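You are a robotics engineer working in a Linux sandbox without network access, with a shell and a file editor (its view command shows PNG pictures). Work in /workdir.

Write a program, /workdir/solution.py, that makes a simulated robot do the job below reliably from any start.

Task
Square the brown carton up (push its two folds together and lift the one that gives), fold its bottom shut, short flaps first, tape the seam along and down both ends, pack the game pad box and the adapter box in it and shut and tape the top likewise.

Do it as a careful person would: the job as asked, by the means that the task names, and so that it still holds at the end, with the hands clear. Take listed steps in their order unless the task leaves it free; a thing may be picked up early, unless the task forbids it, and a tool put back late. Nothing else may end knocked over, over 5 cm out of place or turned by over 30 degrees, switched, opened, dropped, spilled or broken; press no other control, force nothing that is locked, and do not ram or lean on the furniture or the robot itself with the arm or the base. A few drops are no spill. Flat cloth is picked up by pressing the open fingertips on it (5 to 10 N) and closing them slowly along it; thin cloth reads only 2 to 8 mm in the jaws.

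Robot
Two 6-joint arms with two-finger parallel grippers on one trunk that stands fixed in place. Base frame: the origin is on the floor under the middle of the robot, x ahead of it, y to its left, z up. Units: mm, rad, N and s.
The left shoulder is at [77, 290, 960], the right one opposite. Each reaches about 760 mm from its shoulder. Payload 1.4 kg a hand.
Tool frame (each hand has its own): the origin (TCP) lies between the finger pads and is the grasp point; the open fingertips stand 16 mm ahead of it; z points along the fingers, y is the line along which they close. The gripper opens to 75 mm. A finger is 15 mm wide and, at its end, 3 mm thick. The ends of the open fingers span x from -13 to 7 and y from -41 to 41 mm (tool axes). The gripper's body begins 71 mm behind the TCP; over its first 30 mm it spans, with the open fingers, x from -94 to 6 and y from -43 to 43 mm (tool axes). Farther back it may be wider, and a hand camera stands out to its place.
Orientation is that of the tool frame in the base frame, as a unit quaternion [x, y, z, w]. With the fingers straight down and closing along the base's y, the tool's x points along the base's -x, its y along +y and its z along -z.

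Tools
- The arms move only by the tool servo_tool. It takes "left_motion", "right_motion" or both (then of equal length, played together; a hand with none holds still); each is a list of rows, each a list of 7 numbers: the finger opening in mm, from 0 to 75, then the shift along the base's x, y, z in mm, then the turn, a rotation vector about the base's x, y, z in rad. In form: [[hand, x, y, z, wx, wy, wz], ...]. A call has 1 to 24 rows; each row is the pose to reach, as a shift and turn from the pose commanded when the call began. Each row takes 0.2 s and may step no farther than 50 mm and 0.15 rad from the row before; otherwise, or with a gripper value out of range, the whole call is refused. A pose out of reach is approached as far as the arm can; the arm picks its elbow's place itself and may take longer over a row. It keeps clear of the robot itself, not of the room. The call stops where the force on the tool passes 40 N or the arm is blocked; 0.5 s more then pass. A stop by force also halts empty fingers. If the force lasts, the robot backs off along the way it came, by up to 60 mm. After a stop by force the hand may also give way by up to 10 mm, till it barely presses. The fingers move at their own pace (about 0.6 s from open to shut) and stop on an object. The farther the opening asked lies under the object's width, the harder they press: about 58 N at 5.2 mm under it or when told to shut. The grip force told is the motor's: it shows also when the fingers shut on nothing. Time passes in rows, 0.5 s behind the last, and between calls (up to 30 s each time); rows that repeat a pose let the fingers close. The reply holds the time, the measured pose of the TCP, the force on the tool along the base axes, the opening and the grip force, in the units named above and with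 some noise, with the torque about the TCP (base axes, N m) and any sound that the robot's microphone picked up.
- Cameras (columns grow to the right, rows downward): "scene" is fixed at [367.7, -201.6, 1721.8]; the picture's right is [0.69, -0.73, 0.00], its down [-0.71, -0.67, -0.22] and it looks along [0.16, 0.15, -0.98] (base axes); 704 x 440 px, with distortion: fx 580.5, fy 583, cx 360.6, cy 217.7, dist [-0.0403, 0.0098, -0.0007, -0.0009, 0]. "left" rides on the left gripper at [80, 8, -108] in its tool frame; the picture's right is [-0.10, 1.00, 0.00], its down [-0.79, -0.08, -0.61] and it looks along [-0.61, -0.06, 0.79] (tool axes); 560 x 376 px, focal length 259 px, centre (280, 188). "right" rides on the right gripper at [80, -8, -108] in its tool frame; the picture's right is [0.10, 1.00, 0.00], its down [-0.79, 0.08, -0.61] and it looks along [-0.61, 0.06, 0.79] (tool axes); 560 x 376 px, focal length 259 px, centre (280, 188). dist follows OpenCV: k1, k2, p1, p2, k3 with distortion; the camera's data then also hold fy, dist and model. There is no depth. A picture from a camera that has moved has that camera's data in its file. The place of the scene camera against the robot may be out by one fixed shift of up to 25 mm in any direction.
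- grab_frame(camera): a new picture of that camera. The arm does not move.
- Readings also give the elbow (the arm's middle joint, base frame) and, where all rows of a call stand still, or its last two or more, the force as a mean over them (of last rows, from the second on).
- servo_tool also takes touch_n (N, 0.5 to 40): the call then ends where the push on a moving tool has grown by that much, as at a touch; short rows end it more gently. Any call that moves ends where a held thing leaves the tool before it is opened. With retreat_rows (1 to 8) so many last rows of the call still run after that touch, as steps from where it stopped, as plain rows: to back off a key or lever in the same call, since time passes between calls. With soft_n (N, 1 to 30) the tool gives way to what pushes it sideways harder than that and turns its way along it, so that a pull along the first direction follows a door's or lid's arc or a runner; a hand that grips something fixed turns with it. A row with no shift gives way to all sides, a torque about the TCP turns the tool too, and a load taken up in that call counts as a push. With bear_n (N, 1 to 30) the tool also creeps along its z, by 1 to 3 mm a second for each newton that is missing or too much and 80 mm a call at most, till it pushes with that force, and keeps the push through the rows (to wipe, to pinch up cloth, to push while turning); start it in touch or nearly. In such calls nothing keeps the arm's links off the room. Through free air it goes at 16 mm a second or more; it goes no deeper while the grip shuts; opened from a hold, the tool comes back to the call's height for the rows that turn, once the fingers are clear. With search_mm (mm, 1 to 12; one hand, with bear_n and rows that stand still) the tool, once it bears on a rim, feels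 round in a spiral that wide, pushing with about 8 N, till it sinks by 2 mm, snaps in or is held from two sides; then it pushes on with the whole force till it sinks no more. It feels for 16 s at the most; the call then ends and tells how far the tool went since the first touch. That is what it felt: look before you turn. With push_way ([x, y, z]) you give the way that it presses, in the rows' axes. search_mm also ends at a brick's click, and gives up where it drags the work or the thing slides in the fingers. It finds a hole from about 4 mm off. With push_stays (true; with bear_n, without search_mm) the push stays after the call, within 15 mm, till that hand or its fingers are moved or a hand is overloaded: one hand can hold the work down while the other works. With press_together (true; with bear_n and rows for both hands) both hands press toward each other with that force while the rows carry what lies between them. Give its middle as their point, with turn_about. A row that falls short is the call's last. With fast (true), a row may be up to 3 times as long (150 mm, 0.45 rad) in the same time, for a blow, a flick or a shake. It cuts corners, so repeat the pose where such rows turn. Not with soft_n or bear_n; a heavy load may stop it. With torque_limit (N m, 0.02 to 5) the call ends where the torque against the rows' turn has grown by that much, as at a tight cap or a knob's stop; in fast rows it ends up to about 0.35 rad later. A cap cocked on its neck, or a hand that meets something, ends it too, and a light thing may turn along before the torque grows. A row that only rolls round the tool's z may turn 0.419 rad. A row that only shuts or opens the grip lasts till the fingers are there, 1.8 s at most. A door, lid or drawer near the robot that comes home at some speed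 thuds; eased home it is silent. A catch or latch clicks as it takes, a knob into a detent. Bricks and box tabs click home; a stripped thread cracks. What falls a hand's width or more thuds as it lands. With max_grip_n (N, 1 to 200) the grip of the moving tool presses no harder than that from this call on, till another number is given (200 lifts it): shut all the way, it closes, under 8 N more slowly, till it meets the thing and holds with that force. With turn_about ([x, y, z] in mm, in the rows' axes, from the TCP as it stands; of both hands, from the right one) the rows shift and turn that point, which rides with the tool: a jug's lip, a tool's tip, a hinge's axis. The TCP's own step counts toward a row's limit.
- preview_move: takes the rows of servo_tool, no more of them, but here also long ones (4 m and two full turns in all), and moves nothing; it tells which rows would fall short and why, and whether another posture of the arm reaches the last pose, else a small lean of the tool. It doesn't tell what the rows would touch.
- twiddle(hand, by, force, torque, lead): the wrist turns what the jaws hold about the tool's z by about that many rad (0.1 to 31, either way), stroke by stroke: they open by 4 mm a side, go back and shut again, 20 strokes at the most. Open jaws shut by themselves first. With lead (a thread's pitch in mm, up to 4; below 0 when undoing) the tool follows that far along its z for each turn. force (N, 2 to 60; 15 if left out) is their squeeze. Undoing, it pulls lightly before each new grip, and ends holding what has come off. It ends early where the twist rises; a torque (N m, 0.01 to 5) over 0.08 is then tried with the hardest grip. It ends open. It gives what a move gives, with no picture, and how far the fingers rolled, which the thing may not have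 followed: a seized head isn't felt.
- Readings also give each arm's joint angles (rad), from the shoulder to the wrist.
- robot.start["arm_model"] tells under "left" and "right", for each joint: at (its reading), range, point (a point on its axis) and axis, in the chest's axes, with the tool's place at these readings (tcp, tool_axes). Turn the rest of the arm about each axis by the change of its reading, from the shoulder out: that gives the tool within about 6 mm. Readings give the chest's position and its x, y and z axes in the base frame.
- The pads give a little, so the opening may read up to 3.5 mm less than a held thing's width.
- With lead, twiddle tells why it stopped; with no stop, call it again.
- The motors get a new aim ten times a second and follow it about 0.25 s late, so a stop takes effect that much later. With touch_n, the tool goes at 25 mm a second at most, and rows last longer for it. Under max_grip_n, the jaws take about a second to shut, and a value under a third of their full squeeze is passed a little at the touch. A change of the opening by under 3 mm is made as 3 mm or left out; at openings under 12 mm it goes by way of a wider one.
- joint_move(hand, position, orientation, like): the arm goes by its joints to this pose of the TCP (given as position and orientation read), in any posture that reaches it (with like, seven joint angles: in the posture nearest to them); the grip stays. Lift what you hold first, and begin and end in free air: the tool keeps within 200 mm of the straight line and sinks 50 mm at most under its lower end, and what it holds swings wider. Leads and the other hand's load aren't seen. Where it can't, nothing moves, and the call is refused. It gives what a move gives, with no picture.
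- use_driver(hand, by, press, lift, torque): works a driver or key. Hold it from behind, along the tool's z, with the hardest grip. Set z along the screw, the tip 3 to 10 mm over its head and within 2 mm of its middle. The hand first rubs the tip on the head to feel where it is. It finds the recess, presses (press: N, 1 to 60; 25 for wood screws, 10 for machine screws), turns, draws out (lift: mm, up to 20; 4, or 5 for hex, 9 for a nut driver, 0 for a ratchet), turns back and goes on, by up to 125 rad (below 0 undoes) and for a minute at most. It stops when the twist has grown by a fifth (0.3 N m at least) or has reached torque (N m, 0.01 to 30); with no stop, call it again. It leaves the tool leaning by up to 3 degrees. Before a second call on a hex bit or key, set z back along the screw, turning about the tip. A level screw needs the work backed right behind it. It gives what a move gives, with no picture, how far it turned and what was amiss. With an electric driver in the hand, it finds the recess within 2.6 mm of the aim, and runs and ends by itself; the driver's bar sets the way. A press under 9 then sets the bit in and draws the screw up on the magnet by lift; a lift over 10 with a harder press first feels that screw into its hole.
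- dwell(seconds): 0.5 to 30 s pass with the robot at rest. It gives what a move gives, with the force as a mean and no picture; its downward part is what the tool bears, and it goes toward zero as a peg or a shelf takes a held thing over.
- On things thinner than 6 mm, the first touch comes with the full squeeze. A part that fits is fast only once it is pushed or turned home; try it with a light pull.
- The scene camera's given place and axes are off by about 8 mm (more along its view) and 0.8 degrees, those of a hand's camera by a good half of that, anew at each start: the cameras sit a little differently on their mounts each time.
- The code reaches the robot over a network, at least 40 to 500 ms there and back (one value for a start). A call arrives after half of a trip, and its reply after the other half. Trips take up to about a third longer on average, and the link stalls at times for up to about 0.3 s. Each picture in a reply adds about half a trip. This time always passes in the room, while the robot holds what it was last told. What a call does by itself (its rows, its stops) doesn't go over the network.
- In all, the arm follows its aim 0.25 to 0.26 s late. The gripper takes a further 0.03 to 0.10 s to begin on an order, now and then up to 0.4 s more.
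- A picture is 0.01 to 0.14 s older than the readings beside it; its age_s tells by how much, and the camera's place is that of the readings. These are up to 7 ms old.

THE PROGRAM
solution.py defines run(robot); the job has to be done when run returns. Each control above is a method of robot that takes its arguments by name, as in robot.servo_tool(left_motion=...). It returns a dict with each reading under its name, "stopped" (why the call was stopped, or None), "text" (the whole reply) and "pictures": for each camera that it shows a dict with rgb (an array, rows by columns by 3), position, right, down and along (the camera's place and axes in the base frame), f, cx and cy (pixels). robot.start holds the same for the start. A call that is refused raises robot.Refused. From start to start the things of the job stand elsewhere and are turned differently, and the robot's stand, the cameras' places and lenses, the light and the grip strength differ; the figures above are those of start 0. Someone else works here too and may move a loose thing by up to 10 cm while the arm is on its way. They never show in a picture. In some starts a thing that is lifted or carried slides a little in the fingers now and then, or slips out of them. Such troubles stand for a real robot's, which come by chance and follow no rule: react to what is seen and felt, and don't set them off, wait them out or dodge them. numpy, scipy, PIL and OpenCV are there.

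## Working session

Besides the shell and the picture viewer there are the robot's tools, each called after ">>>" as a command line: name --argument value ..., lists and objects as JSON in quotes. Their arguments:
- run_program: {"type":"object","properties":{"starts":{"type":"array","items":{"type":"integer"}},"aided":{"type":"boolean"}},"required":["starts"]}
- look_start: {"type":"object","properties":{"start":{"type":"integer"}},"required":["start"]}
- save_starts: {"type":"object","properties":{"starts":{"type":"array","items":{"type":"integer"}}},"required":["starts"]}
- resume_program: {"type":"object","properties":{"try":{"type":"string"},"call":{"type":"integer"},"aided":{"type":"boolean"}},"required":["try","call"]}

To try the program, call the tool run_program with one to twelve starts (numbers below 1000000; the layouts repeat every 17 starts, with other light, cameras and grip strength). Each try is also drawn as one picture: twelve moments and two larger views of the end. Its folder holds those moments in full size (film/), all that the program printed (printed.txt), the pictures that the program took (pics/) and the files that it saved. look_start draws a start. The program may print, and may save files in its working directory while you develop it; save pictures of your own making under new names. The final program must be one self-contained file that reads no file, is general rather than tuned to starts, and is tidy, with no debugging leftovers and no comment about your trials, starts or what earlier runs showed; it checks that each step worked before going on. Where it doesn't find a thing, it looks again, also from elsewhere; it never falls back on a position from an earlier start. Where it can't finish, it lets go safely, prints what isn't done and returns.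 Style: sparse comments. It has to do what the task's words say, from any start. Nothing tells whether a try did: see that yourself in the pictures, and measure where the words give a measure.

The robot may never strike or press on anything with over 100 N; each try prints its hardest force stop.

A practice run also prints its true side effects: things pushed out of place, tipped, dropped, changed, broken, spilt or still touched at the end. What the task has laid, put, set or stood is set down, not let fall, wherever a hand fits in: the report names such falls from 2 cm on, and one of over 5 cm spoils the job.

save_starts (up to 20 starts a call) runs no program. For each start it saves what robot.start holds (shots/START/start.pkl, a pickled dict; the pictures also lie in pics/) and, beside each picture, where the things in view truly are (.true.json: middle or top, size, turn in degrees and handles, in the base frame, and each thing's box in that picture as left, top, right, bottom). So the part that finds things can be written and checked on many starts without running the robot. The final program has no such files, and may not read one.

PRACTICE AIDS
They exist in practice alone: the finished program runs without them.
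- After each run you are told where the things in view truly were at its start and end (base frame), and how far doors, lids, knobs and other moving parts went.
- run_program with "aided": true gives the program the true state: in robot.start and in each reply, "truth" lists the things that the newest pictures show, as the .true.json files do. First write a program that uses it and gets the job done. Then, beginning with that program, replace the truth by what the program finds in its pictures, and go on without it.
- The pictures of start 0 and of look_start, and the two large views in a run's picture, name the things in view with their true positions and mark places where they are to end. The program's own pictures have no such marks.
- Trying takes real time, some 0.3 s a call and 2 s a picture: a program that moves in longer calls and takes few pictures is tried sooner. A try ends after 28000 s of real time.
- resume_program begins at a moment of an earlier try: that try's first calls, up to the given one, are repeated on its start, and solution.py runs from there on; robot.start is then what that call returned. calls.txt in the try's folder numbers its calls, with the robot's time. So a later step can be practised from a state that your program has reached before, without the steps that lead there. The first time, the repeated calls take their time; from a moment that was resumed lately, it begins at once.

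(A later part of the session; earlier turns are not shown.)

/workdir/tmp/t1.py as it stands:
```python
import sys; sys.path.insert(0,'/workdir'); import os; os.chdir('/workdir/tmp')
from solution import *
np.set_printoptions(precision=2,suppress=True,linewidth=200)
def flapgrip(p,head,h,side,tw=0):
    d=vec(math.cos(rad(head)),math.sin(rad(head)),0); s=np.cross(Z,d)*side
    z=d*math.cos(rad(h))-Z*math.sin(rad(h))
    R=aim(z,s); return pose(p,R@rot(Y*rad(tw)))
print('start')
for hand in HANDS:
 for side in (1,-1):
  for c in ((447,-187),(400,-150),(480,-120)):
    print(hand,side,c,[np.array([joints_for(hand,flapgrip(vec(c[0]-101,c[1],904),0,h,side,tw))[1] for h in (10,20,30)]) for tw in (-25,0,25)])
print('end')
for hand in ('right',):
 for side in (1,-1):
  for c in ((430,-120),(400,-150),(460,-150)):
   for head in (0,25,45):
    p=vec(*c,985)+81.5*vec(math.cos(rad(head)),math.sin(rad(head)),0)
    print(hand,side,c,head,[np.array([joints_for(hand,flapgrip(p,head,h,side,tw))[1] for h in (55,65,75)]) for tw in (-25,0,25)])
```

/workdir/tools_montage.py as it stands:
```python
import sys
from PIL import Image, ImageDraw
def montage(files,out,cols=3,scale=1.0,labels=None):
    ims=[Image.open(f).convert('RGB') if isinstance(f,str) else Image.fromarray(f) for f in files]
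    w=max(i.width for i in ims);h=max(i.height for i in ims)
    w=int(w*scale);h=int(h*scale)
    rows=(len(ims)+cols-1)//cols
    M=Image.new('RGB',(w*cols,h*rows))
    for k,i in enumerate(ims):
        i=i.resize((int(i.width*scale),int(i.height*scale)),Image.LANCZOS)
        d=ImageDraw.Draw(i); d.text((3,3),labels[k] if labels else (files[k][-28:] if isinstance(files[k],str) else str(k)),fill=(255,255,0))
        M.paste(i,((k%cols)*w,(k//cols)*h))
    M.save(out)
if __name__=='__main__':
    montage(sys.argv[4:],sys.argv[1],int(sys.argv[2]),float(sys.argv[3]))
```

```bash
cd /workdir; cat prog/6_square.py prog/7_flaps.py prog/9_pack.py
```

```text
# ---------------------------------------------------------------- squaring up

LEFT_FOLD, RIGHT_FOLD = 111.0, -273.4


def leaning(F, y, z, lean, back=0.0):
    """Shut fingers on the middle line of the lying carton's walls, with the hand leaning to the left and back."""
    return F @ tip_at(vec(0, y, z), spin(Y, -back) @ aim((0, -sin(lean), -cos(lean)), -X))


def dragged(start, goal, share):
    """The flat carton's pose on its way from one place to another, turning about its middle."""
    middle = pose((0, -80, 0))
    return blend(placed(*start) @ middle, placed(*goal) @ middle, share) @ inv(middle)


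def flat_place(job):
    """The place where the flat carton leaves the hands room at both folds, or None if it lies well enough."""
    now, blocks = job.carton.place, job.blocks(job.carton)[1:]
    rim = np.array([(x, y, 6) for x in np.linspace(-131, 131, 11) for y in np.linspace(-273, 113, 16)
                    if abs(x) > 130 or abs(y + 80) > 190])
    hands = [(leaning(np.eye(4), LEFT_FOLD + 16, 0, 28), "left"), (leaning(np.eye(4), RIGHT_FOLD - 15, 0, 8), "right")]
    balls = np.vstack([np.c_[at(T, hand_balls(h, 0)[:, :3]), hand_balls(h, 0)[:, 3]] for T, h in hands])
    least = min(distances(at(job.carton.T, rim), blocks).min() - 1, 6)
    best_x = max(435, job.edge + 115)

    def cost(place):
        T = placed(*place)
        tight = np.maximum(0, [12 - distances(at(T, rim), blocks).min(),
                               4 - (distances(at(T, balls[:, :3]), blocks) - balls[:, 3]).min(),
                               job.edge + 25 - at(T, [(-51, 113, 0), (-51, -273, 0)])[:, 0].min(),
                               place[2] - (place[0] - 420) / 4])
        way = min(distances(at(dragged(now, place, t), rim), blocks).min() for t in (0.1, 0.3, 0.5, 0.75))
        return 8 * tight.sum() + 4 * max(least - way, 0) + np.linalg.norm((place - (best_x, -80, -2)) * (0.8, 0.3, 2))

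    best = min((vec(*p) for p in product(best_x + np.arange(-40, 31, 10), range(-150, 11, 10), range(-14, 11, 4))), key=cost)
    log('flat place', now, cost(now), best, cost(best))
    return best if cost(now) > cost(best) + 22 else None


def drag(job, goal):
    """Drags the flat carton under two fingertips."""
    arms, carton, holds = job.arms, job.carton, {}

    def on(h, share, z, x, y, roll, lean):
        R = leaned(h, tip_at(at(carton.T, (x, y, 0)), pointing(roll, 90)), lean)[:3, :3]
        return tip_at(at(dragged(carton.place, goal, share), (x, y, z)), R)

    def pressing(h, share, z, press, pull=0.0):
        T, ahead = (on(h, t, z, *holds[h]) for t in (share, share + 0.01))
        way = (ahead - T)[:3, 3]
        return loaded(h, T, (pull * way / max(np.linalg.norm(way), 0.2) - press * Z, TIP))

    def above():
        for h, ys in (("left", (65, 30, -5)), ("right", (-225, -190))):
            spots = [(x, y) for x in (0, -35, 35, -85, 85) for y in ys
                     if min(at(T, (x, y, 0))[0] for T in (carton.T, placed(*goal))) > job.edge + 25]
            holds[h] = job.easiest(
                [(*spot, roll, lean) for spot in spots or [(85, ys[0])] for roll in (0, -45, 45, -90, 90) for lean in (0, 7, 14)],
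                lambda *hold: {h: [on(h, t, z, *hold) for t in (0, 1) for z in (6, 70)]}, width=0,
                cost=lambda x, y, roll, lean: (abs(x) + abs(y - ys[0]) + abs(roll) / 4 + 2 * lean) / 2000)
        return {h: on(h, 0, 70, *holds[h]) for h in HANDS}

    job.approach(carton, above, {h: 0 for h in HANDS})
    arms.go(step=10, rest=1, **{h: [pressing(h, 0, *p) for p in ((20, 0), (8, 4), (6, 8))] for h in HANDS})
    arms.go(step=7, turn=0.04, rest=2, **{h: [pressing(h, t, 6, 8, 2) for t in np.linspace(0, 1, 5)] for h in HANDS})
    arms.go(step=10, **{h: [pressing(h, 1, *p) for p in ((6, 4), (20, 0), (70, 0))] for h in HANDS})
    carton.place = goal


def lay_straight(job):
    for _ in range(4):
        job.find(job.carton, *HANDS)
        goal = flat_place(job) if job.carton.shape[0] < 8 else None
        if goal is None:
            return
        drag(job, goal)


def square_up(job):
    """Pushes the two folds together, lifts the right one, and bends the walls so far that they spring back square."""
    arms, carton = job.arms, job.carton
    job.find(carton, *HANDS)
    first = carton.shape[0] if carton.shape[0] > 6 else 0
    touch = {"left": vec(0, LEFT_FOLD, 0), "right": vec(0, RIGHT_FOLD, 0)}

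    def across(angle):
        return unit((0, 220 + 160 * cos(angle), -160 * sin(angle)))

    def slid(angle):
        return np.interp(angle, (max(55, first), max(100, first + 15)), (0, np.clip(-170 - carton.place[1], -150, 0)))

    def left(angle, force=0.0, off=(0, 0, 0)):
        _, y, z = touch["left"] + off + vec(0, slid(angle), np.interp(angle, (30, 50), (1, 14)))
        y += np.interp(angle, (30, 50, 90, 115), (0, -6, 4, 12))
        T = leaning(carton.T, y, z, np.interp(angle, (50, 115), (28, 55)))
        return loaded("left", T, (carton.T[:3, :3] @ vec(0, -force * across(angle)[1], -force * (angle < 35) / 5), TIP))

    def right(angle, force=0.0, off=(0, 0, 0)):
        r, c, s = np.interp(angle, (30, 90), (163, 152)), cos(angle), sin(angle)
        lift = r * s - 5 * max(c, 0) * (angle > 0) + np.interp(angle, (90, 170), (0, 6))
        _, y, z = touch["right"] + off + vec(0, slid(angle) + 163 - r * c - 3 * s, lift)
        push = force * across(angle) if angle <= 115 else vec(0, 1.5, -force)
        T = leaning(carton.T, y, z, np.interp(angle, (40, 115), (8, 38)), np.interp(angle, (40, 100), (0, 14)))
        return loaded("right", T, (carton.T[:3, :3] @ push, TIP))

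    def apart(z, y=16.0):
        return {"left": left(first, 0, (0, y + first / 9, z)), "right": right(first, 0, (0, -y, z))}

    def tips():
        return {h: at(inv(carton.T), arms[h].tip) for h in HANDS}

    job.approach(carton, lambda: apart(90 if first < 45 else 50), {h: 0 for h in HANDS})
    arms.go(**apart(15))
    if not first:
        arms.go(step=5, rest=2, **apart(-14))
        touch = {h: touch[h] + np.clip(tip - touch[h], -5, 5) * Z for h, tip in tips().items()}
        arms.go(step=5, rest=1, left=left(0, 0, (0, 16, -4)), right=right(0, 0, (0, -15, 0)))
        arms.go(step=3, rest=2, left=left(0, 0, (0, -6, -4)), right=right(0, 0, (0, 8, 0)))
        touch = {h: touch[h] + np.clip(tip - touch[h], -5, 5) * Y for h, tip in tips().items()}
        log('folds', *touch.values())
    else:
        arms.go(step=5, **apart(0, 6))
    for stage in (((2, 6), (2, 10), (8, 22), (15, 18)), ((22, 12), (30, 7), (45, 5.5), (55, 4)),
                  ((65, 4), (75, 4), (90, 4), (100, 4), (115, 4))):
        stage = [step for step in stage if step[0] > first]
        if stage:
            arms.go(left=[left(*step) for step in stage], right=[right(*step) for step in stage], step=10, rest=2)
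            log('  arc', stage[-1], *tips().values())
    arms.go(right=right(116, 8), step=10, rest=2)
    held = tips()["left"][1] - 12 - LEFT_FOLD
    arms.go(left=[shifted(arms.left.now, carton.T[:3, :3] @ vec(0, 25, 40)), leaning(carton.T, held + 230, 170, 45)])
    arms.go(right=[right(125, 7), right(135, 6), right(150, 5)], step=10)
    log('  over', *tips().values())
    arms.wait(10)
    arms.go(right=[right(*step) for step in ((135, 1), (120, 1), (105, 0), (100, 0))]
            + [right(100, 0, (0, -55, 0)), right(100, 0, (0, -100, 60))], step=10)
    carton.place, carton.shape[0] = np.r_[at(carton.T, (0, held, 0))[:2], carton.place[2]], 90
    carton.doubt = vec(15, 0.1, 0.1, 0.1, 0.1)
    job.travel(left=PARK["left"])
    job.find(carton, "left")


# ---------------------------------------------------------------- moving the carton by a flap

def pinching(crease, heading, pitch, side, twist, out=56):
    """Fingers on both faces of a flap; they point along the heading and down by the pitch, at its crease."""
    z = vec(cos(heading) * cos(pitch), sin(heading) * cos(pitch), -sin(pitch))
    return pose(crease - out * z, aim(z, side * vec(-sin(heading), cos(heading), 0)) @ spin(Y, twist))


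def work_place(job, x, yaw, inset, ways=None):
    """The place near this x where the standing carton has room to turn, stays `inset` behind the table's edge, and
    lets the hands go these ways."""
    ring = np.array([(140 * cos(a), 140 * sin(a), TABLE_Z + 20) for a in range(0, 360, 12)])
    blocks = job.blocks(job.carton)[1:]

    @cache
    def cost(*p):
        return (math.dist(p, (x, -80)) + 4 * max(job.edge + inset - p[0], 0)
                + 3 * max(15 - distances(ring + (*p, 0), blocks).min(), 0)) / 1000

    places = list(product(range(370, 480, 5), range(-150, -40, 5)))
    if ways is None:
        return vec(*min(places, key=lambda p: cost(*p)), yaw)
    return vec(*job.easiest(places, lambda *p: ways(placed(*p, yaw, TABLE_Z + job.carton.height)), cost=cost), yaw)


def stand_up(job):
    """Takes the lying tube by its upper near flap and tips it onto its far end."""
    arms, carton, plan = job.arms, job.carton, []

    def way(x, y, heading, twist):
        top = vec(0, -80 * cos(carton.shape[0]), 1.5 + 80 * sin(carton.shape[0]))
        start = np.r_[at(carton.T, top)[:2], carton.place[2]]

        def tipped(angle, lift, pitch=None):
            *middle, yaw = start + min(angle / 70, 1) * (vec(x, y, heading) - start)
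            C = placed(*middle, yaw, TABLE_Z + 131 * sin(angle) + 83 * cos(angle) + lift) @ pose(R=spin(Y, angle))
            return pinching(at(C, top - 51 * X), yaw, pitch or angle + 3, -1, twist, 54)

        steps = [(0, 0, 10), *((angle, 20) for angle in range(10, 71, 10)), (84, 12), (84, -2)]
        poses = [tipped(*step) for step in steps]
        away = shifted(leaned("right", poses[-1], 22), 62 * Z + spin(Z, heading) @ (8 * X))
        return {"right": [shifted(backed(poses[0], 48), 100 * Z), backed(poses[0], 48), *poses, away]}

    def before():
        plan[:] = job.easiest(product(max(job.edge + 130, 405) + vec(0, 20), (-200, -170, -140), (38, 45, 52), (10, 15, 20, 25)),
                              way, cost=lambda x, y, heading, twist: (heading + abs(twist - 15) - y / 10) / 2000)
        return {"right": way(*plan)["right"][0]}

    job.approach(carton, before, {"right": 60}, ("scene", "right"))
    poses = way(*plan)["right"]
    arms.go(right=poses[1:3], step=10, rest=1)
    pinch(job)
    arms.go(right=[loaded("right", T, (Z, 60 * Z)) for T in poses[3:-2]], step=12, turn=0.07)
    arms.go(right=poses[-2], step=5, rest=2)
    arms.fingers(right=45)
    arms.go(right=poses[-1], step=10)
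    carton.stance, carton.place, carton.doubt = ON_LEGS, vec(*plan[:3]), vec(4, 3, 3, 5, 3)
    job.find(carton, "left")


def pinch(job):
    job.arms.fingers(right=0, options={"max_grip_n": 200})
    log('  width', job.right.width)
    if not 1.2 < job.right.width < 8:
        raise Failed("the flap is not between the fingers")


def over_flap(T):
    """The way up from a pinch on a standing flap."""
    return [T, shifted(leaned("right", T, 6), 28 * Z), shifted(leaned("right", T, 15), 58 * Z)]


def carry(job, goal, within=14):
    """Moves the standing carton to this place by its near long flap, in as many goes as the wrist needs."""
    arms, carton, plan = job.arms, job.carton, []
    lift = 6 if carton.stance == ON_LEGS else 2

    def held(share, side, twist, z=0.0):
        x, y, yaw = carton.place + share * (goal - carton.place)
        crease = at(placed(x, y, yaw, TABLE_Z + carton.height + 4 + z), (-81.5, 80 * cos(carton.shape[0]), 0))
        return pinching(crease, yaw, 87, side, twist)

    def way(share, side, twist):
        return {"right": [*over_flap(held(0, side, twist))[::-1],
                          *(held(t * share, side, twist, lift) for t in (0, 0.33, 0.67, 1)),
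                          *over_flap(held(share, side, twist))]}

    def above():
        plan[:] = job.easiest(product((1, 0.8, 0.6, 0.45, 0.3), (-1, 1), range(-25, 26, 5)), way,
                              cost=lambda share, side, twist: 0.3 * (1 - share) + abs(twist) / 3000)
        return {"right": way(*plan)["right"][0]}

    for _ in range(5):
        job.find(carton, "left")
        if np.linalg.norm((carton.place - goal) * (1, 0.6, 2.5)) < within:
            return
        job.approach(carton, above, {"right": 45})
        poses = way(*plan)["right"]
        log('carry', carton.place, goal, plan)
        arms.go(right=poses[1:3], step=10, rest=1)
        pinch(job)
        arms.go(right=poses[3:-2], step=7, turn=0.06, rest=2)
        arms.fingers(right=36)
        arms.go(right=poses[-2:], step=12)
        carton.place = carton.place + plan[0] * (goal - carton.place)
    raise Failed("the carton does not get to its place")


# ---------------------------------------------------------------- folding the flaps

def on_short_flap(C, hand, angle, off=0.0, force=0.0, x=0.0):
    out = Y * SIDE[hand]
    along, normal = Z * cos(angle) - out * sin(angle), out * cos(angle) + Z * sin(angle)
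    R = pointing(-90 * SIDE[hand], np.interp(angle, (0, 90, 135), (42, 50, 62)))
    T = C @ tip_at(x * X + 110 * out + 55 * along + (6 + off) * normal, R)
    return loaded(hand, T, (-force * C[:3, :3] @ normal, TIP))


def push_short_flaps(job, grip, left_x, left_end):
    """Pushes both short flaps in at once, so far that they spring back level, and leaves the hands on them."""
    arms, carton, x = job.arms, job.carton, {"left": left_x, "right": 0}
    carry(job, work_place(job, 400, -7, 100))
    job.approach(carton, lambda: {h: on_short_flap(carton.mouth, h, 0, 40, 0, x[h]) for h in HANDS}, grip)
    C, end = carton.mouth, {"left": left_end, "right": 152}
    arms.go(rest=1, **{h: on_short_flap(C, h, 0, 12, 0, x[h]) for h in HANDS})
    steps = [(3, 1), (10, 1), *((angle, 3) for angle in range(20, 141, 10)), (152, 4)]
    arms.go(step=6, **{h: [on_short_flap(C, h, min(angle, end[h]), 0, force, x[h]) for angle, force in steps] for h in HANDS})
    log('short', *(at(inv(C), arms[h].tip) for h in HANDS))
    arms.wait(9)
    carton.shape[[RIGHT, LEFT]] = 86
    return C


def off_short_flap(C, hand):
    return [on_short_flap(C, hand, angle) for angle in (130, 110, 90, 70)] + [on_short_flap(C, hand, 60, 50)]


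def fold_bottom_short_flaps(job):
    C = push_short_flaps(job, {h: 75 for h in HANDS}, 0, 152)
    job.arms.go(step=8, **{h: off_short_flap(C, h) for h in HANDS})
    job.travel(left=PARK["left"])
    job.find(job.carton, "left")


def fold_top_short_flaps(job):
    """The boxes keep the left flap from being bent far enough, so it is held down till the far long flap catches it."""
    arms, carton = job.arms, job.carton
    C = push_short_flaps(job, {"left": 0, "right": 75}, -25, 105)
    holding = loaded("left", C @ tip_at(vec(-30, 66, 0), pointing(-90, 38)), (-4 * Z, TIP))
    arms.go(step=8, rest=1, left=holding, right=off_short_flap(C, "right"))
    arms.go(right=shifted(arms.right.aim, vec(0, -50, 70)))

    def tucking(angle, twist, out=56):
        return pinching(at(carton.mouth, (81.5, -62, 4)), carton.place[2], 90 - angle, -1, twist, out)

    twist, = job.easiest([(t,) for t in range(-35, -9, 5)], lambda t: {"right": [tucking(0, t, 112), tucking(0, t), tucking(54, t)]},
                         cost=lambda t: abs(t + 20) / 1000)
    job.approach(carton, lambda: {"right": tucking(0, twist, 112)}, {"right": 40})
    arms.go(right=tucking(0, twist), step=10, rest=1)
    pinch(job)
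    arms.go(step=5, turn=0.04, right=[loaded("right", tucking(angle, twist), (-3 * Z, np.zeros(3)), torque=-0.5 * C[:3, 1])
                                      for angle in (15, 30, 42, 54)])
    arms.wait(5)
    arms.go(right=tucking(31, twist), step=5, turn=0.05, rest=1)
    arms.fingers(right=30)
    arms.go(right=tucking(29, twist, 115), step=10)
    arms.go(left=[backed(arms.left.aim, 20), shifted(backed(arms.left.aim, 60), 20 * Z)], step=10)
    carton.shape[FAR] = 29
    job.travel(left=PARK["left"])
    job.find(carton, "left")


class LongFlap:
    """The far flap with the left hand's shut fingers, or the near one with the right hand's open fingers, at
    `along` on the seam."""

    def __init__(self, C, hand, along, pitches):
        self.hand, self.out, self.pitches = hand, C[:3, 0] * SIDE[hand], pitches
        self.crease = at(C, (80 * SIDE[hand], along, 4))
        self.heading = math.degrees(math.atan2(C[1, 0], C[0, 0])) + (-140 if hand == "left" else 0)

    def normal(self, angle):
        return self.out * cos(angle) + Z * sin(angle)

    def touch(self, angle, radius, off=0.0, force=0.0, push=None):
        tip = self.crease + radius * self.normal(angle + 90) + (8 + off) * self.normal(angle)
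        T = tip_at(tip, pointing(self.heading, np.interp(angle, (10, 70), self.pitches)))
        return loaded(self.hand, T, (-force * self.normal(angle if push is None else push), TIP))

    def read(self, arms):
        """The flap's angle and the fingertips' distance from its crease."""
        d = arms[self.hand].tip - self.crease
        radius = math.sqrt(max((d @ self.out) ** 2 + d[2] ** 2 - 64, 1))
        return math.degrees(math.atan2(-d @ self.out, d[2]) + math.atan2(8, radius)), radius


def fold(arms, flap, back, height, angle):
    """Folds a long flap down in small steps, while the other hand backs the carton at this height."""
    force, radius, home, backing = 4.2, 58, flap.crease, at(back.touch(0, height, -1), TIP)
    for _ in range(18):
        push = max(angle, 0) + 3
        sideways = force * cos(push)
        arms.go(step=8, **{flap.hand: flap.touch(min(angle + 11, 88), 58 + np.clip((58 - radius) / 2, -8, 8), 0, force, push),
                           back.hand: back.touch(0, height, -1, max(sideways - 0.25 * force * sin(push), 0))})
        give = (arms[back.hand].tip - backing) @ back.out
        flap.crease = home - flap.out * (max(give, -4) + 0.9 * sideways)
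        angle, radius = flap.read(arms)
        force = np.clip(-arms[flap.hand].exerted() @ flap.normal(angle), 4.8, 9)
        log('   fold', flap.hand, angle, radius, force, give)
        if angle > 78:
            flap.crease = home - flap.out * max(give, -4)
            arms.go(step=8, rest=2, **{flap.hand: flap.touch(90, 56, 0, 9), back.hand: back.touch(0, height, 6)})
            return
    raise Failed("a long flap does not fold")


def straddling(C, z=0.0, force=0.0, x=0.0, y=75.0):
    """The left hand's open fingers on both long flaps."""
    return loaded("left", C @ tip_at(vec(x, y, 13 + z), pointing(-90, 52)), (-force * Z, TIP))


def fold_long_flaps(job):
    """Folds the far flap, then the near one, and ends with the left hand holding both shut."""
    arms, carton = job.arms, job.carton
    first = carton.shape[FAR] if carton.shape[FAR] > 15 else -4

    def sides(along, right_pitches):
        return LongFlap(carton.mouth, "left", along, (30, 40)), LongFlap(carton.mouth, "right", along, right_pitches)

    def beside():
        far, near = sides(0, (40, 40))
        return {"left": far.touch(0, 60, 30), "right": near.touch(0, 40, 35)}

    job.approach(carton, beside, {"left": 0, "right": 75})
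    far, near = sides(0, (40, 40))
    height = 24 if carton.shape[NEAR] < 15 else -6
    arms.go(step=8, left=[far.touch(0, 58, 12), far.touch(first, 58, 5)], right=[near.touch(0, height, 10), near.touch(0, height, 1)])
    fold(arms, far, near, height, first)
    arms.wait(6)
    arms.go(step=10, left=[far.touch(70, 58, 5), far.touch(45, 58, 20), far.touch(10, 40, 30)], right=near.touch(0, 40, 35))
    carton.shape[FAR] = 52

    first = carton.shape[NEAR] if carton.shape[NEAR] > 15 else -4

    def beside_end():
        far, near = sides(-50, (76, 66))
        return {"left": far.touch(0, 10, 30), "right": near.touch(0, 70, 30)}

    job.approach(carton, beside_end, {})
    far, near = sides(-50, (76, 66))
    arms.go(step=8, left=[far.touch(0, -6, 10), far.touch(0, -6, 1)], right=[near.touch(0, 58, 14), near.touch(first, 58, 8)])
    fold(arms, near, far, -6, first)
    carton.shape[NEAR] = 90
    arms.go(left=shifted(far.touch(0, 20, 25), 50 * Y))

    job.approach(carton, lambda: {"left": straddling(carton.mouth, 75)}, {"left": 75})
    C = carton.mouth
    arms.go(step=7, rest=2, left=[straddling(C, *step) for step in ((45, 0, -3), (25, 3, -6), (5, 6, -6), (0, 10, -4), (0, 16, -2))])
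    log('straddle', at(inv(C), arms.left.tip))
    if at(inv(C), arms.left.tip)[2] > 24:
        raise Failed("the long flaps do not lie flat")
    arms.go(step=10, right=[near.touch(90, 56), near.touch(90, 56, 50)])
    carton.shape[[NEAR, FAR]] = 90


# ---------------------------------------------------------------- turning over and packing

DIAGONAL = math.degrees(math.atan2(83, 113))


def on_edge(hand, B, pitch, off=0.0, force=0.0):
    """Open fingertips on both sides of an upright edge of the carton, whose walls have their middle at B."""
    s = SIDE[hand]
    corner, out = vec(83 * s, 113 * s, -21), unit((s, s, 0))
    d = spin(Z, 16 * s) @ -out
    y = np.cross(d, Z) * -1
    y *= np.sign(y @ vec(s, -s, 0))
    T = B @ tip_at(corner - 34 * y * (1, -1, 0) + off * out, pointing(math.degrees(math.atan2(d[1], d[0])), pitch))
    return loaded(hand, T, (-force * B[:3, :3] @ unit(corner * (1, 1, 0)) + Z * force / 12, TIP))


def packing_place(job):
    return work_place(job, 380, -5 - DIAGONAL, 80)


def turn_over(job):
    """Holds the carton between two opposite edges and rolls it over about the line through them."""
    arms, carton = job.arms, job.carton
    goal = packing_place(job)

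    def holding(x, y, z, heading, roll, left, right, off=0.0, force=0.0):
        B = pose((x, y, z), spin(Z, heading) @ spin(Y, roll) @ spin(Z, DIAGONAL)) @ pose(21 * Z)
        return {"left": on_edge("left", B, left, off, force), "right": on_edge("right", B, right, off, force)}

    def move(steps, **options):
        poses = [holding(*step) for step in steps]
        arms.go(**{h: [pair[h] for pair in poses] for h in HANDS}, **options)

    def standing(up=0.0):
        return vec(*carton.place[:2], TABLE_Z + carton.height - 68 + up, carton.place[2] - DIAGONAL, 0, 35, 38)

    job.approach(carton, lambda: holding(*standing(60), 60), {h: 68 for h in HANDS})
    start = standing()
    move([(*start, 35), (*start, 6)], step=10, rest=1)
    move([(*start, 0, 1), (*start, 0, 6)], step=2, rest=2)
    stops = [start] + [vec(*goal[:2], *stop) for stop in (
        (900, 10, 0, 30, 32), (925, 10, 30, 22, 20), (932, 10, 60, 0, 0), (930, 5, 90, -20, -22), (915, 0, 120, -25, -25),
        (890, -4, 150, -30, -30), (835, -5, 180, -42, -42), (792, -5, 180, -48, -48))]
    stops[1][:2] = (start[:2] + goal[:2]) / 2
    for a, b in zip(stops, stops[1:]):
        move([(*(a + t * (b - a)), 0, 6) for t in np.linspace(0, 1, 7)[1:]], step=10, turn=0.07, rest=1)
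        log('  roll', b[4], *(np.r_[at(inv(holding(*b)[h]), arms[h].tip) - TIP, np.linalg.norm(arms[h].exerted())] for h in HANDS))
    end = stops[-1]
    move([(*end, 0, 1), (*end, 10), (*(end + vec(0, 0, 50, 0, 0, 0, 0)), 45)], step=5)
    carton.stance, carton.place, carton.shape = UPRIGHT, goal, vec(carton.shape[0], 0, 0, 0, 0)
    job.travel(**PARK)
    job.find(carton, *HANDS)


def pack(job, box, lane, shift):
    """Sets a box down in this lane of the carton, toward its left end; the fingers hold it `shift` off its middle."""
    arms, carton, plan = job.arms, job.carton, []
    height = box.size[2] - 4

    def grasp(way, lean):
        return box.T @ pose((way * shift, 0, height), aim(-Z, way * X) @ spin(Y, lean))

    def inside(x, y, z, lean):
        """The hand with the box's underside z over the carton's floor."""
        R = spin(Y, -lean) @ aim(-Z, -Y) @ spin(Y, plan[1])
        return carton.mouth @ pose((x, y, 7 - carton.height + height + z), R)

    def above():
        plan[:] = job.easiest(product((-1, 1), (0, -6, -12, -18)), lambda *p: {"left": [grasp(*p), shifted(grasp(*p), 70 * Z)]},
                              *job.boxes, width=75, cost=lambda way, lean: -lean / 200)
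        return {"left": shifted(grasp(*plan), 70 * Z)}

    carry(job, packing_place(job), 26)
    job.find(box, "left")
    job.approach(box, above, {"left": 75}, ("scene", "left"))
    T = grasp(*plan)
    arms.go(left=shifted(T, 22 * Z), step=12)
    arms.settle(left=shifted(T, 22 * Z))
    arms.go(left=shifted(arms.left.aim, -22 * Z), step=8, rest=1)
    arms.fingers(left=0, options={"max_grip_n": 15})
    if abs(arms.left.width - box.size[1]) > 5:
        raise Failed(f"the {box.name} is not between the fingers")
    box.on_table = False
    reach = box.size[0] / 2 - 28
    arms.left.carry(0, balls=np.array([(*at(inv(T) @ box.T, (x, 0, 24)), 36) for x in (-reach, 0, reach)]))
    arms.go(left=shifted(T, 70 * Z))
    lean = 8 if lane > 0 else 2
    job.approach(carton, lambda: {"left": inside(-30, 0, 205, 22)}, {})
    arms.go(step=10, rest=1, left=[inside(0, 0, 195, 20), inside(0, -8, 112, 10), inside(0.8 * lane, -10, 62, lean + 1),
                                   inside(lane, 4, 38, lean)])
    arms.go(left=inside(lane, 4, -3, lean), step=5, rest=2)
    log('  down', at(inv(inside(lane, 4, 0, lean)), arms.left.tip) - TIP, arms.left.width)
    arms.fingers(left=68, options={"max_grip_n": 200})
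    arms.left.carry()
    arms.go(step=12, left=[inside(lane, 4, 45, lean), inside(lane / 2, 0, 75, lean + 2), inside(0, 0, 112, 10), inside(0, 0, 178, 20)])
    job.travel(left=PARK["left"])
    job.find(carton, "left")


def pack_game_pad(job):
    pack(job, job.boxes[0], 42, 26)


def pack_adapter(job):
    pack(job, job.boxes[1], -28, 22)


def put_gun_back(job):
    move_gun(job, job.gun_home, 20)
    job.travel(**PARK)
```

```bash
cd /workdir; cat src/dev.py src/t1.py; cat mk; cat T; cat F; cat dr; cat devlib.py | head -60
```

```text
# ---- development only
import os, json, pickle, glob, time, traceback, copy
_LOG=open('log.txt','a')
def log(*a):
    with np.printoptions(precision=1,suppress=True,linewidth=250):
        print(*[round(float(v),2) if isinstance(v,(float,np.floating)) else v for v in a],file=_LOG,flush=True)
TRUTH={}; SHOTS=[0]; CLOCK=[0]; CALLS=[0]; REC=[]
class Counted:
    def __init__(s,r): s.r=r; s.start=r.start; s.Refused=r.Refused
    def __getattr__(s,n):
        f=getattr(s.r,n)
        def g(**k):
            CALLS[0]+=1
            try: return f(**k)
            except s.Refused as e: log('   REFUSED',CALLS[0],str(e)[:200]); raise
        return g
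def truth_line(truth):
    seen={t['name']:t for t in truth}
    sh=lambda n:n.replace('brown carton ','').replace(' flap','').replace('bottom','B').replace('top','T').replace(' ','').replace('front','f').replace('back','b').replace('left','l').replace('right','r').replace('wall','W')
    s=' '.join(sh(n)+'=%g'%t['now'] for n,t in sorted(seen.items()) if 'now' in t and abs(t['now'])>1.5 and not (n.endswith('back wall') and any(k.endswith(('left wall','right wall')) for k in seen)))
    t=seen.get('brown carton')
    return s+(f" {[round(v) for v in t['centre']]} y{t['yaw']} t{t.get('tilt')}" if t else '')
_take=Arms.take
def _dev_take(self,reply):
    extra=[l.replace('approached as far as the arm can','')[:160] for l in reply.get('text','').split('\n') if l and not l.startswith(('stops so far','time','left_','right_','chest','left joints','right joints','stopped: None','truth','taken'))]
    if extra and reply is not self.robot.start: log('   TEXT',CALLS[0],reply.get('time'),extra)
    self.reply=reply; CLOCK[0]=reply.get('time',CLOCK[0])
    if reply.get('truth'): TRUTH.update({t['name']:dict(t,time=CLOCK[0]) for t in reply['truth']})
    return _take(self,reply)
Arms.take=_dev_take
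_play=Arms.play
def _dev_play(self,tracks,*a,**k):
    for h,t in tracks.items():
        m=self[h].margin(*t)
        if m<-0.02: log('   REACH',CALLS[0]+1,h,m)
    try: return _play(self,tracks,*a,**k)
    finally: REC.append(dict(call=CALLS[0],time=CLOCK[0],**{h:dict(now=self[h].now,aim=self[h].aim,w=self[h].width,F=self[h].exerted()) for h in HANDS}))
Arms.play=_dev_play
_look=Job.look
def _dev_look(self,camera):
    v=_look(self,camera); r=self.arms.reply; p=r['pictures'][camera]
    v.number=SHOTS[0]; SHOTS[0]+=1
    S=dict(cam=camera,time=CLOCK[0],call=CALLS[0],pic={k:(cv2.imencode('.jpg',x[:,:,::-1],[cv2.IMWRITE_JPEG_QUALITY,97,cv2.IMWRITE_JPEG_SAMPLING_FACTOR,cv2.IMWRITE_JPEG_SAMPLING_FACTOR_444])[1] if k=='rgb' else x) for k,x in p.items()},truth=r.get('truth'),T=v.T,posture=getattr(v,'posture',None),mount=getattr(v,'mount',None),now={h:self.arms[h].now for h in HANDS},w={h:self.arms[h].width for h in HANDS},state=freeze(self))
    pickle.dump(S,open('shot%03d.pkl'%v.number,'wb'))
    if self.edge and camera=='scene' and r.get('truth'): log('  #%d'%v.number,truth_line(r['truth']))
    return v
Job.look=_dev_look
def _parts(job): return dict(job=job,arms=job.arms,left=job.left,right=job.right,carton=job.carton,gun=job.gun,b0=job.boxes[0],b1=job.boxes[1])
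def freeze(job):
    ok=lambda v:v is None or isinstance(v,(np.ndarray,int,float,str,bool,np.floating,np.integer,np.bool_,np.random.Generator,set)) or (isinstance(v,(list,tuple)) and all(map(ok,v)))
    return copy.deepcopy({n:{k:v for k,v in vars(o).items() if ok(v)} for n,o in _parts(job).items()})
def thaw(job,state):
    for n,o in _parts(job).items(): vars(o).update(state[n])
def checkpoint(job,name):
    log('== %s call %d t %.0f'%(name,CALLS[0],CLOCK[0])); 
    pickle.dump(dict(name=name,calls=CALLS[0],time=CLOCK[0],state=freeze(job),truth=TRUTH),open('ckpt_%s.pkl'%name,'wb'))
def restore(job):
    """On a resumed try: the name of the step to go on with."""
    if job.robot.start['time']<1: return None
    best=None
    for f in sorted(glob.glob('/workdir/runs/*/ckpt_*.pkl')):
        c=pickle.load(open(f,'rb')); d=abs(c['time']-job.robot.start['time'])+sum(np.abs(c['state'][h]['read'][:3,3]-job.arms[h].read[:3,3]).sum() for h in HANDS if h+'_position' in job.robot.start)
        if best is None or d<=best[0]: best=d,c,f
    d,c,f=best; log('resumed',f[14:],d); thaw(job,c['state']); CALLS[0]=c['calls']; CLOCK[0]=c['time']; TRUTH.update(c['truth'])
    return c['name']
def dev_run(robot,steps,last=None):
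    job=Job(Counted(robot)); first=restore(job); names=[n for n,_ in steps]
    try:
        for name,step in steps[names.index(first) if first else 0:]:
            job.arms.wait(0.5) if name!=first and name!=names[0] else None
            checkpoint(job,name); step(job)
            if name==last: break
        job.arms.wait(0.5); checkpoint(job,names[names.index(name)+1] if name!=names[-1] else 'end')
    except Exception:
        log('FAILED call',CALLS[0],''.join(traceback.format_exc().splitlines(True)[-7:]))
        for c in ('scene','left','right'): job.look(c)
    finally: pickle.dump(REC,open('rec.pkl','wb'))
def dev_inspect(job):
    C=job.carton.mouth
    for h in HANDS:
        out=C[:3,1]*SIDE[h]
        for hh in (h,OTHER[h]):
            t=time.time()
            vp=job.viewpoints(hh,at(C,(0,113*SIDE[h],-45)),170,280,60,unit(out+0.6*Z),40,0.7)
            log('viewpoints',h,hh,len(vp),time.time()-t)
            for _,T in sorted(vp,key=lambda v:-unit(at(v[1],CAMERA[hh])-at(C,(0,113*SIDE[h],-45)))@unit(out+0.6*Z))[:1]:
                job.travel(**{hh:T}); job.look(hh)
            job.travel(**{hh:PARK[hh]})
            if vp: break
DEV_STEPS=[('survey',Job.survey),('lay',lay_straight),('square',square_up),('stand',stand_up),('short',fold_bottom_short_flaps),
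 ('gun',ready_gun),('face',face_seam),('long',fold_long_flaps),('tape',tape_seam),('insp',dev_inspect),('turn',turn_over),('pad',pack_game_pad),('adapter',pack_adapter),
 ('short2',fold_top_short_flaps),('face2',face_seam),('long2',fold_long_flaps),('tape2',tape_seam),('insp2',dev_inspect),('back',put_gun_back)]
def run(robot):
    dev_run(robot,DEV_STEPS,LAST)
#!/bin/bash
# mk LAST: dev build that stops after step LAST
cd /workdir; cat prog/*.py src/dev.py src/t1.py > solution.py; echo "LAST='$1'" >> solution.py; python3 -m py_compile solution.py
#!/bin/bash
# T RUN [START]: compact taping log
for d in /workdir/runs/$(printf %03d $1)_*${2}; do echo "## $(basename $d)"; grep -E "^@" $d/log.txt | grep -v -E "^@(${X:-ready|off|away}) " | sed -e 's/^@//' $([ -z "$LL" ] && echo '-e s/.L.\[[^]]*\].[0-9.]*//') -e "s/'rip'/r/g; s/'snap'/SNAP/g; s/, //g; s/\.[0-9]*//g; s/  */ /g; s/\[ /[/g; s/ \]/]/g; s/ \[\]//" | tr '\n' '|' | sed 's/|touch/\ntouch/g'; echo; done
#!/bin/bash
# F RUN [START]: where each start ended, with the lines before a failure
for d in /workdir/runs/$(printf %03d $1)_*${2}; do echo "## $(basename $d) $(grep '^== ' $d/log.txt | tail -1)"; grep -B${B:-4} -A9 FAILED $d/log.txt | grep -v -E "^    [~^ ]+$|^  File|^$|try: return _play|^    raise " | sed 's/[~^]\{4,\}//g' | cut -c1-${W:-190}; done
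#!/bin/bash
cd /workdir; python3 dry.py "$@" | sed -e 's/np.float64//g' -e 's/ | /|/g' -e 's/File "\/workdir\/solution.py", //g' | cut -c1-${W:-1500}
import sys,glob,pickle,os,numpy as np,cv2
sys.path.insert(0,'/workdir')
src=''.join(open(f).read() for f in sorted(glob.glob('/workdir/prog/*.py')))
exec(compile(src,'prog','exec'),globals())
def log(*a):
    with np.printoptions(precision=1,suppress=True,linewidth=220):
        print(*[round(float(v),2) if isinstance(v,(float,np.floating)) else v for v in a])
from tools_montage import montage
def rundir(run,start=None):
    return sorted(glob.glob('/workdir/runs/%03d_*%s'%(run,'' if start is None else 'start%d'%start)))[0]
def shot(d,n,errors=None):
    s=pickle.load(open('%s/shot%03d.pkl'%(d,n),'rb')); p=dict(s['pic']); p['rgb']=cv2.imdecode(p['rgb'],1)[:,:,::-1].copy()
    v=View(s['cam'],p); v.rgb=p['rgb']; v.T=s['T']; v.posture=s['posture']; v.mount=s['mount']; v.s=s; v.truth={t['name']:t for t in s['truth'] or []}
    if errors is not None:
        if v.camera=='scene': v.T=nudged(v.told,errors['scene'])
        else: v.T=nudged(Arm(v.camera).true(v.posture,errors[v.camera])@v.mount,errors[v.camera][9:])
    return v
def shots(d,errors=None): return [shot(d,int(f[-7:-4]),errors) for f in sorted(glob.glob(d+'/shot*.pkl'))]
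def draw(v,blocks,colour=(255,0,255),scale=1,im=None):
    im=cv2.resize(v.rgb,None,fx=scale,fy=scale,interpolation=cv2.INTER_CUBIC) if im is None else im
    for c in (v.project(blocks)+0.5)*scale-0.5:
        for a,b in EDGES: cv2.line(im,tuple(np.round(c[a]*16).astype(int).clip(-1e6,1e6).astype(int).tolist()),tuple(np.round(c[b]*16).clip(-1e6,1e6).astype(int).tolist()),colour,1,cv2.LINE_AA,4)
    return im
PAL=np.array([(150,150,150),(40,110,90),(200,150,80),(40,60,220),(20,200,40),(255,230,0),(255,0,0),(0,0,0)],np.uint8)
```

```bash
cd /workdir; ./T 61 59; ./T 61 56; ./T 61 61; ./L 61 59 long | cut -c1-220 | head -90
```

```text
## 061_start59
touch [13 -104 14] 22 [0 -0 -2]|wall [-7 -128 -50] 14 [0 7 -0]|up [-8 -120 -21] 14 [0 6 0] [r]|edge [3 -109 14] 19 [-0 0 0]|over [-0 -98 12] 22 [-0 -0 -2]|top [-4 -81 18] 26 [-0 1 -8]|t95 [-9 80 18] 40 [-0 0 -8] [SNAP]|pin [-9 80 18] 40 [-0 0 -8]|edge [1 125 -14] 58 [0 -1 -0]|on [2 126 -13] 59 [-0 -6 -0]|w [3 127 -16] 58 [-0 -6 -0]|w [3 127 -22] 59 [-0 -6 -0]|w [3 127 -27] 58 [-0 -6 -0]|w [3 127 -32] 58 [-0 -6 -0]|w [3 127 -36] 59 [-0 -6 -0]|w [4 127 -41] 59 [-0 -6 -0]|w [3 127 -45] 59 [-0 -6 -1]|w [4 127 -51] 59 [-0 -6 -1]|cut48 [0 126 -54] 47 [-0 -5 -0]|cut40 [1 128 -54] 39 [-0 -4 -0]|cut34 [2 131 -53] 33 [0 -5 -1]|cut26 [11 133 -45] 25 [-0 -5 -1]|
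## 061_start56
touch [10 -105 10] 22 [0 -0 -1]|wall [-0 -134 -38] 15 [0 7 -1]|up [-7 -119 -20] 14 [0 6 0] [rr]|edge [5 -114 15] 20 [-0 0 0]|over [-0 -99 12] 23 [0 -0 -2]|top [-2 -78 18] 26 [-0 1 -8] [r]|t95 [-2 84 22] 39 [-0 0 -8] [rrrr]|pin [-2 84 22] 39 [-0 0 -8]|edge [-1 122 -15] 58 [-1 -0 0] [r]|on [-2 125 -17] 59 [-0 -6 -0] [r]|w [-2 125 -20] 59 [0 -6 -0]|w [-2 125 -25] 59 [0 -6 -0]|w [-2 125 -29] 59 [0 -7 -1]|w [-2 126 -34] 59 [1 -7 -1] [r]|w [-2 126 -40] 59 [1 -7 -1]|w [-1 126 -43] 59 [0 -7 -1]|w [-1 126 -48] 59 [1 -7 -1]|w [-1 126 -53] 59 [1 -7 -1]|cut48 [-3 123 -56] 48 [-1 -3 0]|cut40 [-2 123 -55] 40 [-0 -4 -0] [SNAP]
touch [9 -104 8] 21 [0 -0 -2]|wall [-2 -135 -46] 15 [-0 8 0] [r]|up [-1 -126 -16] 16 [-0 7 1] [rr]|edge [4 -114 16] 20 [-0 0 0]|over [1 -102 12] 23 [-0 0 -1]|top [-1 -80 19] 26 [-0 1 -7] [r]|t95 [-0 84 23] 39 [-0 1 -8] [rrrr]|pin [-0 85 22] 39 [-0 0 -8]|edge [-0 124 -17] 58 [-1 -0 0] [r]|on [-0 127 -20] 58 [-0 -5 0] [r]|w [-1 127 -24] 58 [-0 -6 -0]|w [-0 127 -28] 59 [0 -6 -0]|w [-0 127 -32] 59 [0 -6 -0]|w [-1 128 -38] 59 [0 -6 -0] [r]|w [-1 128 -43] 59 [0 -6 -0]|w [-1 128 -48] 59 [0 -6 -0] [SNAPr]|w [-0 128 -52] 59 [0 -7 -0]|w [-0 128 -58] 58 [-0 -6 -0] [r]|cut48 [-3 125 -57] 47 [-0 -4 -0]|cut40 [-5 124 -58] 40 [-1 -3 0] [SNAP]|
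## 061_start61
touch [11 -101 11] 21 [0 -0 -2]|wall [-6 -129 -45] 14 [0 7 -1] [r]|up [-6 -118 -18] 14 [0 6 0] [r]|edge [1 -109 14] 19 [-0 0 0]|over [0 -98 12] 22 [-0 -0 -2]|top [-3 -77 17] 25 [-0 1 -8] [rr]|t95 [-7 81 19] 39 [-0 1 -8] [rrrrr]|pin [-8 81 19] 39 [-0 0 -8]|edge [-1 122 -13] 58 [-0 -0 0] [r]|on [-5 117 -12] 60 [-1 -4 -0] [r]|w [-4 117 -16] 60 [-1 -5 -0]|w [-4 117 -22] 60 [-1 -4 -0] [r]|w [-4 117 -25] 60 [-0 -5 -0]|w [-4 117 -30] 60 [-1 -5 -0]|w [-4 118 -35] 60 [-0 -5 -0]|w [-5 118 -41] 60 [-1 -5 -0] [r]|w [-4 118 -46] 60 [-0 -5 -0]|w [-4 118 -49] 60 [-0 -5 -0]|cut48 [-7 118 -54] 48 [-0 -3 -0]|cut40 [-6 117 -55] 40 [-1 -3 0]|cut34 [-3 121 -54] 34 [-0 -4 -0] [SNAP]
touch [13 -102 11] 21 [0 -0 -2]|wall [-3 -128 -46] 15 [-0 7 -0] [r]|up [0 -125 -13] 16 [-1 7 1] [r]|edge [3 -110 13] 19 [-0 0 0]|over [1 -99 11] 22 [-0 -0 -1]|top [-3 -79 17] 26 [-1 1 -7] [rr]|t95 [-7 81 18] 39 [-1 1 -7] [rrrr]|pin [-7 81 18] 39 [-1 1 -7]|edge [-1 124 -15] 58 [-0 -1 0] [r]|on [0 124 -14] 59 [-1 -5 -0] [r]|w [1 124 -18] 59 [-1 -5 -0] [r]|w [1 125 -23] 59 [-1 -5 -0]|w [1 124 -26] 59 [-1 -5 -0]|w [1 124 -31] 59 [-0 -6 -0]|w [1 124 -36] 59 [-0 -6 -1] [r]|w [1 125 -42] 59 [-1 -5 -0]|w [1 125 -47] 59 [-1 -6 -0]|w [2 125 -51] 59 [-1 -6 -0] [SNAPr]|cut48 [-1 124 -56] 47 [-1 -3 0]|cut40 [-3 124 -56] 40 [-1 -4 0] [SNAP]|
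== long call 166 t 343
  #55 lB=91.5 lW=88 rB=91.9 rW=88 [378, -152, 871] y-30.0 t90
  #56 bB=53 fT=1.9 lB=91.5 lW=87.6 rB=91.9 rW=87.6 [378, -161, 871] y-31.0 t90
  #57 bB=52.9 fB=90.3 fT=2.8 lB=91.5 lW=87.6 rW=87.6 [381, -153, 871] y-32.0 t90
straddle [-11.7  81.8  15.2]
== tape call 202 t 415
  #58 bB=90.3 fB=90.3 fT=2.7 lB=91.4 lW=87.6 rB=91.8 rW=87.6 [381, -153, 871] y-32.0 t90
  #61 bB=90.3 fB=90.3 fT=2.6 lB=91.4 lW=87.6 rB=91.8 rW=87.6 [381, -153, 871] y-32.0 t90
@ready [  -0.8 -184.6   64.2] 19.24 [-0.3 -0.1 -0.1] L [-11.2  81.9  15.3] 111.0 []
@touch [  13.3 -104.5   14.2] 22.27 [ 0.2 -0.3 -2.3] L [-11.   81.9  15.2] 110.88 []
@off [  -3.  -144.2  -48.5] 14.33 [ 0.1 -0.   0. ] L [-11.   81.9  15.2] 110.88 []
@wall [  -7.9 -128.3  -50. ] 14.02 [ 0.3  7.4 -0.3] L [-10.8  82.2  15.2] 110.62 []
@up [  -8.5 -120.1  -21.3] 14.53 [0.1 6.5 0.8] L [-9.4 88.9 15.5] 106.75 ['rip']
@edge [   3.4 -109.9   14.4] 19.48 [-0.9  0.1  0.7] L [-10.1  81.7  15.3] 110.83 []
@over [ -0.8 -98.9  12.3] 22.8 [-0.2 -0.2 -2.3] L [-10.1  81.7  15.3] 110.83 []
@top [ -4.3 -81.5  18.4] 26.34 [-0.7  1.3 -8. ] L [-10.2  81.6  15.3] 110.89 []
@t95 [-9.3 80.2 18.6] 40.17 [-0.5  0.8 -8.1] L [153.8  46.1  69.1] 4.11 ['snap']
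@pin [-9.5 80.8 18.4] 40.05 [-0.2  0.6 -8.3] L [  9.6 -44.   16.5] 121.39 []
@edge [  1.  125.9 -14. ] 58.52 [ 0.  -1.8 -0.1] L [  8.8 -44.4  16.6] 121.85 []
@on [  2.5 126.9 -13. ] 59.01 [-0.3 -6.5 -0.5] L [  6.1 -36.4  17.1] 124.27 []
@w [  3.1 127.1 -16.5] 58.99 [-0.1 -6.8 -0.7] L [  5.7 -35.8  16.8] 123.8 []
@w [  3.  127.5 -22.5] 59.0 [-0.1 -6.8 -0.6] L [  5.7 -35.8  16.8] 123.8 []
@w [  3.  127.3 -27.9] 58.99 [-0.3 -6.6 -0.6] L [  5.7 -35.8  16.9] 123.96 []
@w [  3.1 127.7 -32.8] 58.99 [-0.2 -6.8 -0.7] L [  5.7 -35.8  16.9] 123.96 []
@w [  3.7 127.4 -36.6] 59.35 [-0.2 -6.7 -0.8] L [  5.6 -35.9  16.9] 124.01 []
@w [  4.5 127.6 -41.3] 59.16 [-0.5 -6.6 -0.9] L [  5.6 -35.8  16.9] 123.97 []
@w [  3.8 127.6 -45.9] 59.12 [-0.2 -6.9 -1.1] L [  5.6 -35.8  16.9] 123.97 []
@w [  4.  127.7 -51.3] 59.13 [-0.3 -6.9 -1. ] L [  5.6 -35.8  16.9] 123.97 []
@cut48 [  0.4 126.7 -54.4] 47.76 [-0.1 -5.  -0.6] L [  5.6 -35.8  16.9] 123.97 []
@cut40 [  1.2 128.5 -54.7] 39.73 [-0.5 -4.9 -0.4] L [  5.7 -35.7  16.9] 123.92 []
@cut34 [  2.1 131.4 -53.7] 33.68 [ 0.  -5.4 -1.1] L [  5.5 -35.7  16.8] 123.82 []
@cut26 [ 11.3 133.9 -45.2] 25.53 [-0.8 -5.3 -1.3] L [  5.6 -35.6  16.8] 123.77 []
@away [  1.3 159.7 -39. ] 29.68 [-0.3  0.1  0.2] L [  7.9 -42.7  14.2] 79.43 []
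  #68 bB=53.4 fB=52.3 lB=91.4 lW=87.8 [384, -144, 871] y-29.0 t90
== insp call 263 t 556
viewpoints left left 60 0.12
viewpoints right right 0 0.28
viewpoints right left 0 0.31
== turn call 269 t 566
  #70 bB=53.4 fB=52.3 lB=91.4 lW=87.8 rB=92 rW=87.8 [384, -144, 871] y-29.0 t90
  roll 0.0 [ 2.4 -0.7  2.2  4.3] [ 2.5 -0.7  0.7  5.8]
  roll 30.0 [ 0.2 -1.4  0.3  5.9] [-0.1  2.4  1.8  5.2]
  roll 60.0 [-2.6 -2.1  2.2  4.6] [1.7 2.3 3.2 4.6]
  roll 90.0 [ 0.8 -1.5  0.6  5.9] [ 1.7 -2.3  1.1  5.3]
  roll 120.0 [ 1.7 -4.  -1.   7. ] [ 1.  -0.6 -0.5  6.2]
  roll 150.0 [ 1.2 -3.8 -0.1  5.5] [-1.  -1.1 -1.4  6.9]
  roll 180.0 [ 1.1 -8.3 -8.7  9.3] [ 9.1  1.3 -8.4  8.4]
  roll 180.0 [  4.5 -10.5 -14.5  11.3] [ 12.    4.  -16.1  11.2]
  #71 bB=52.2 fB=55.8 rB=89.2 rW=87.6 [457, -163, 784] y-141.0 t56
== pad call 288 t 623
  #72 bB=52.2 fB=55.8 rB=89.2 rW=87.6 [457, -163, 784] y-141.0 t56
  #73 bB=54.8 fB=55.6 lB=88.4 lW=88.8 rB=88.9 rW=88.8 [431, -131, 836] y-141.0 t89
   locate carton ['scene'] False [404.4 -99.9 -49.8  91.2   0.   -4.9   0.   -6.2] shown 0.22 wrong 0.48 unsure [8.1 9.2 3.9 3.4 3.  1.8 5.  1.9] 24
  #74 bB=55.7 fB=53.5 lB=88.4 lW=88.7 rB=88.9 rW=88.7 [424, -122, 845] y-141.0 t94
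   locate carton ['scene'] False [364.7 -51.8 -51.1  89.    0.5  -4.2  -5.6  -7.9] shown 0.41 wrong 0.01 unsure [3.9 4.6 0.7 2.1 3.  1.8 4.1 1.9] 48
   locate carton ['scene'] False [359.9 -47.  -51.   89.3   0.5  -5.  -10.5  -8.5] shown 0.41 wrong 0.04 unsure [3.9 4.6 0.7 2.1 3.  1.3 4.2 1.8] 55
  #75 bB=52.1 fB=56.9 rB=88.8 rW=88.3 [447, -165, 784] y-144.0 t57
   locate carton ['scene'] False [370.3 -69.  -52.3  88.    0.5  -4.6 -10.   -5.2] shown 0.62 wrong 0.35 unsure [7.1 9.7 3.4 3.3 3.  0.9 5.  2.2] 45
  #76 bB=54.9 fB=55.5 lB=88.4 lW=89.6 rB=88.8 rW=89.6 [424, -132, 836] y-144.0 t89
   locate carton ['scene'] False [397.8 -96.5 -54.7  90.2   0.5  -5.1 -10.   -7.6] shown 0.21 wrong 0.49 unsure [7.3 9.8 3.7 3.4 3.  2.6 5.  2. ] 17
```

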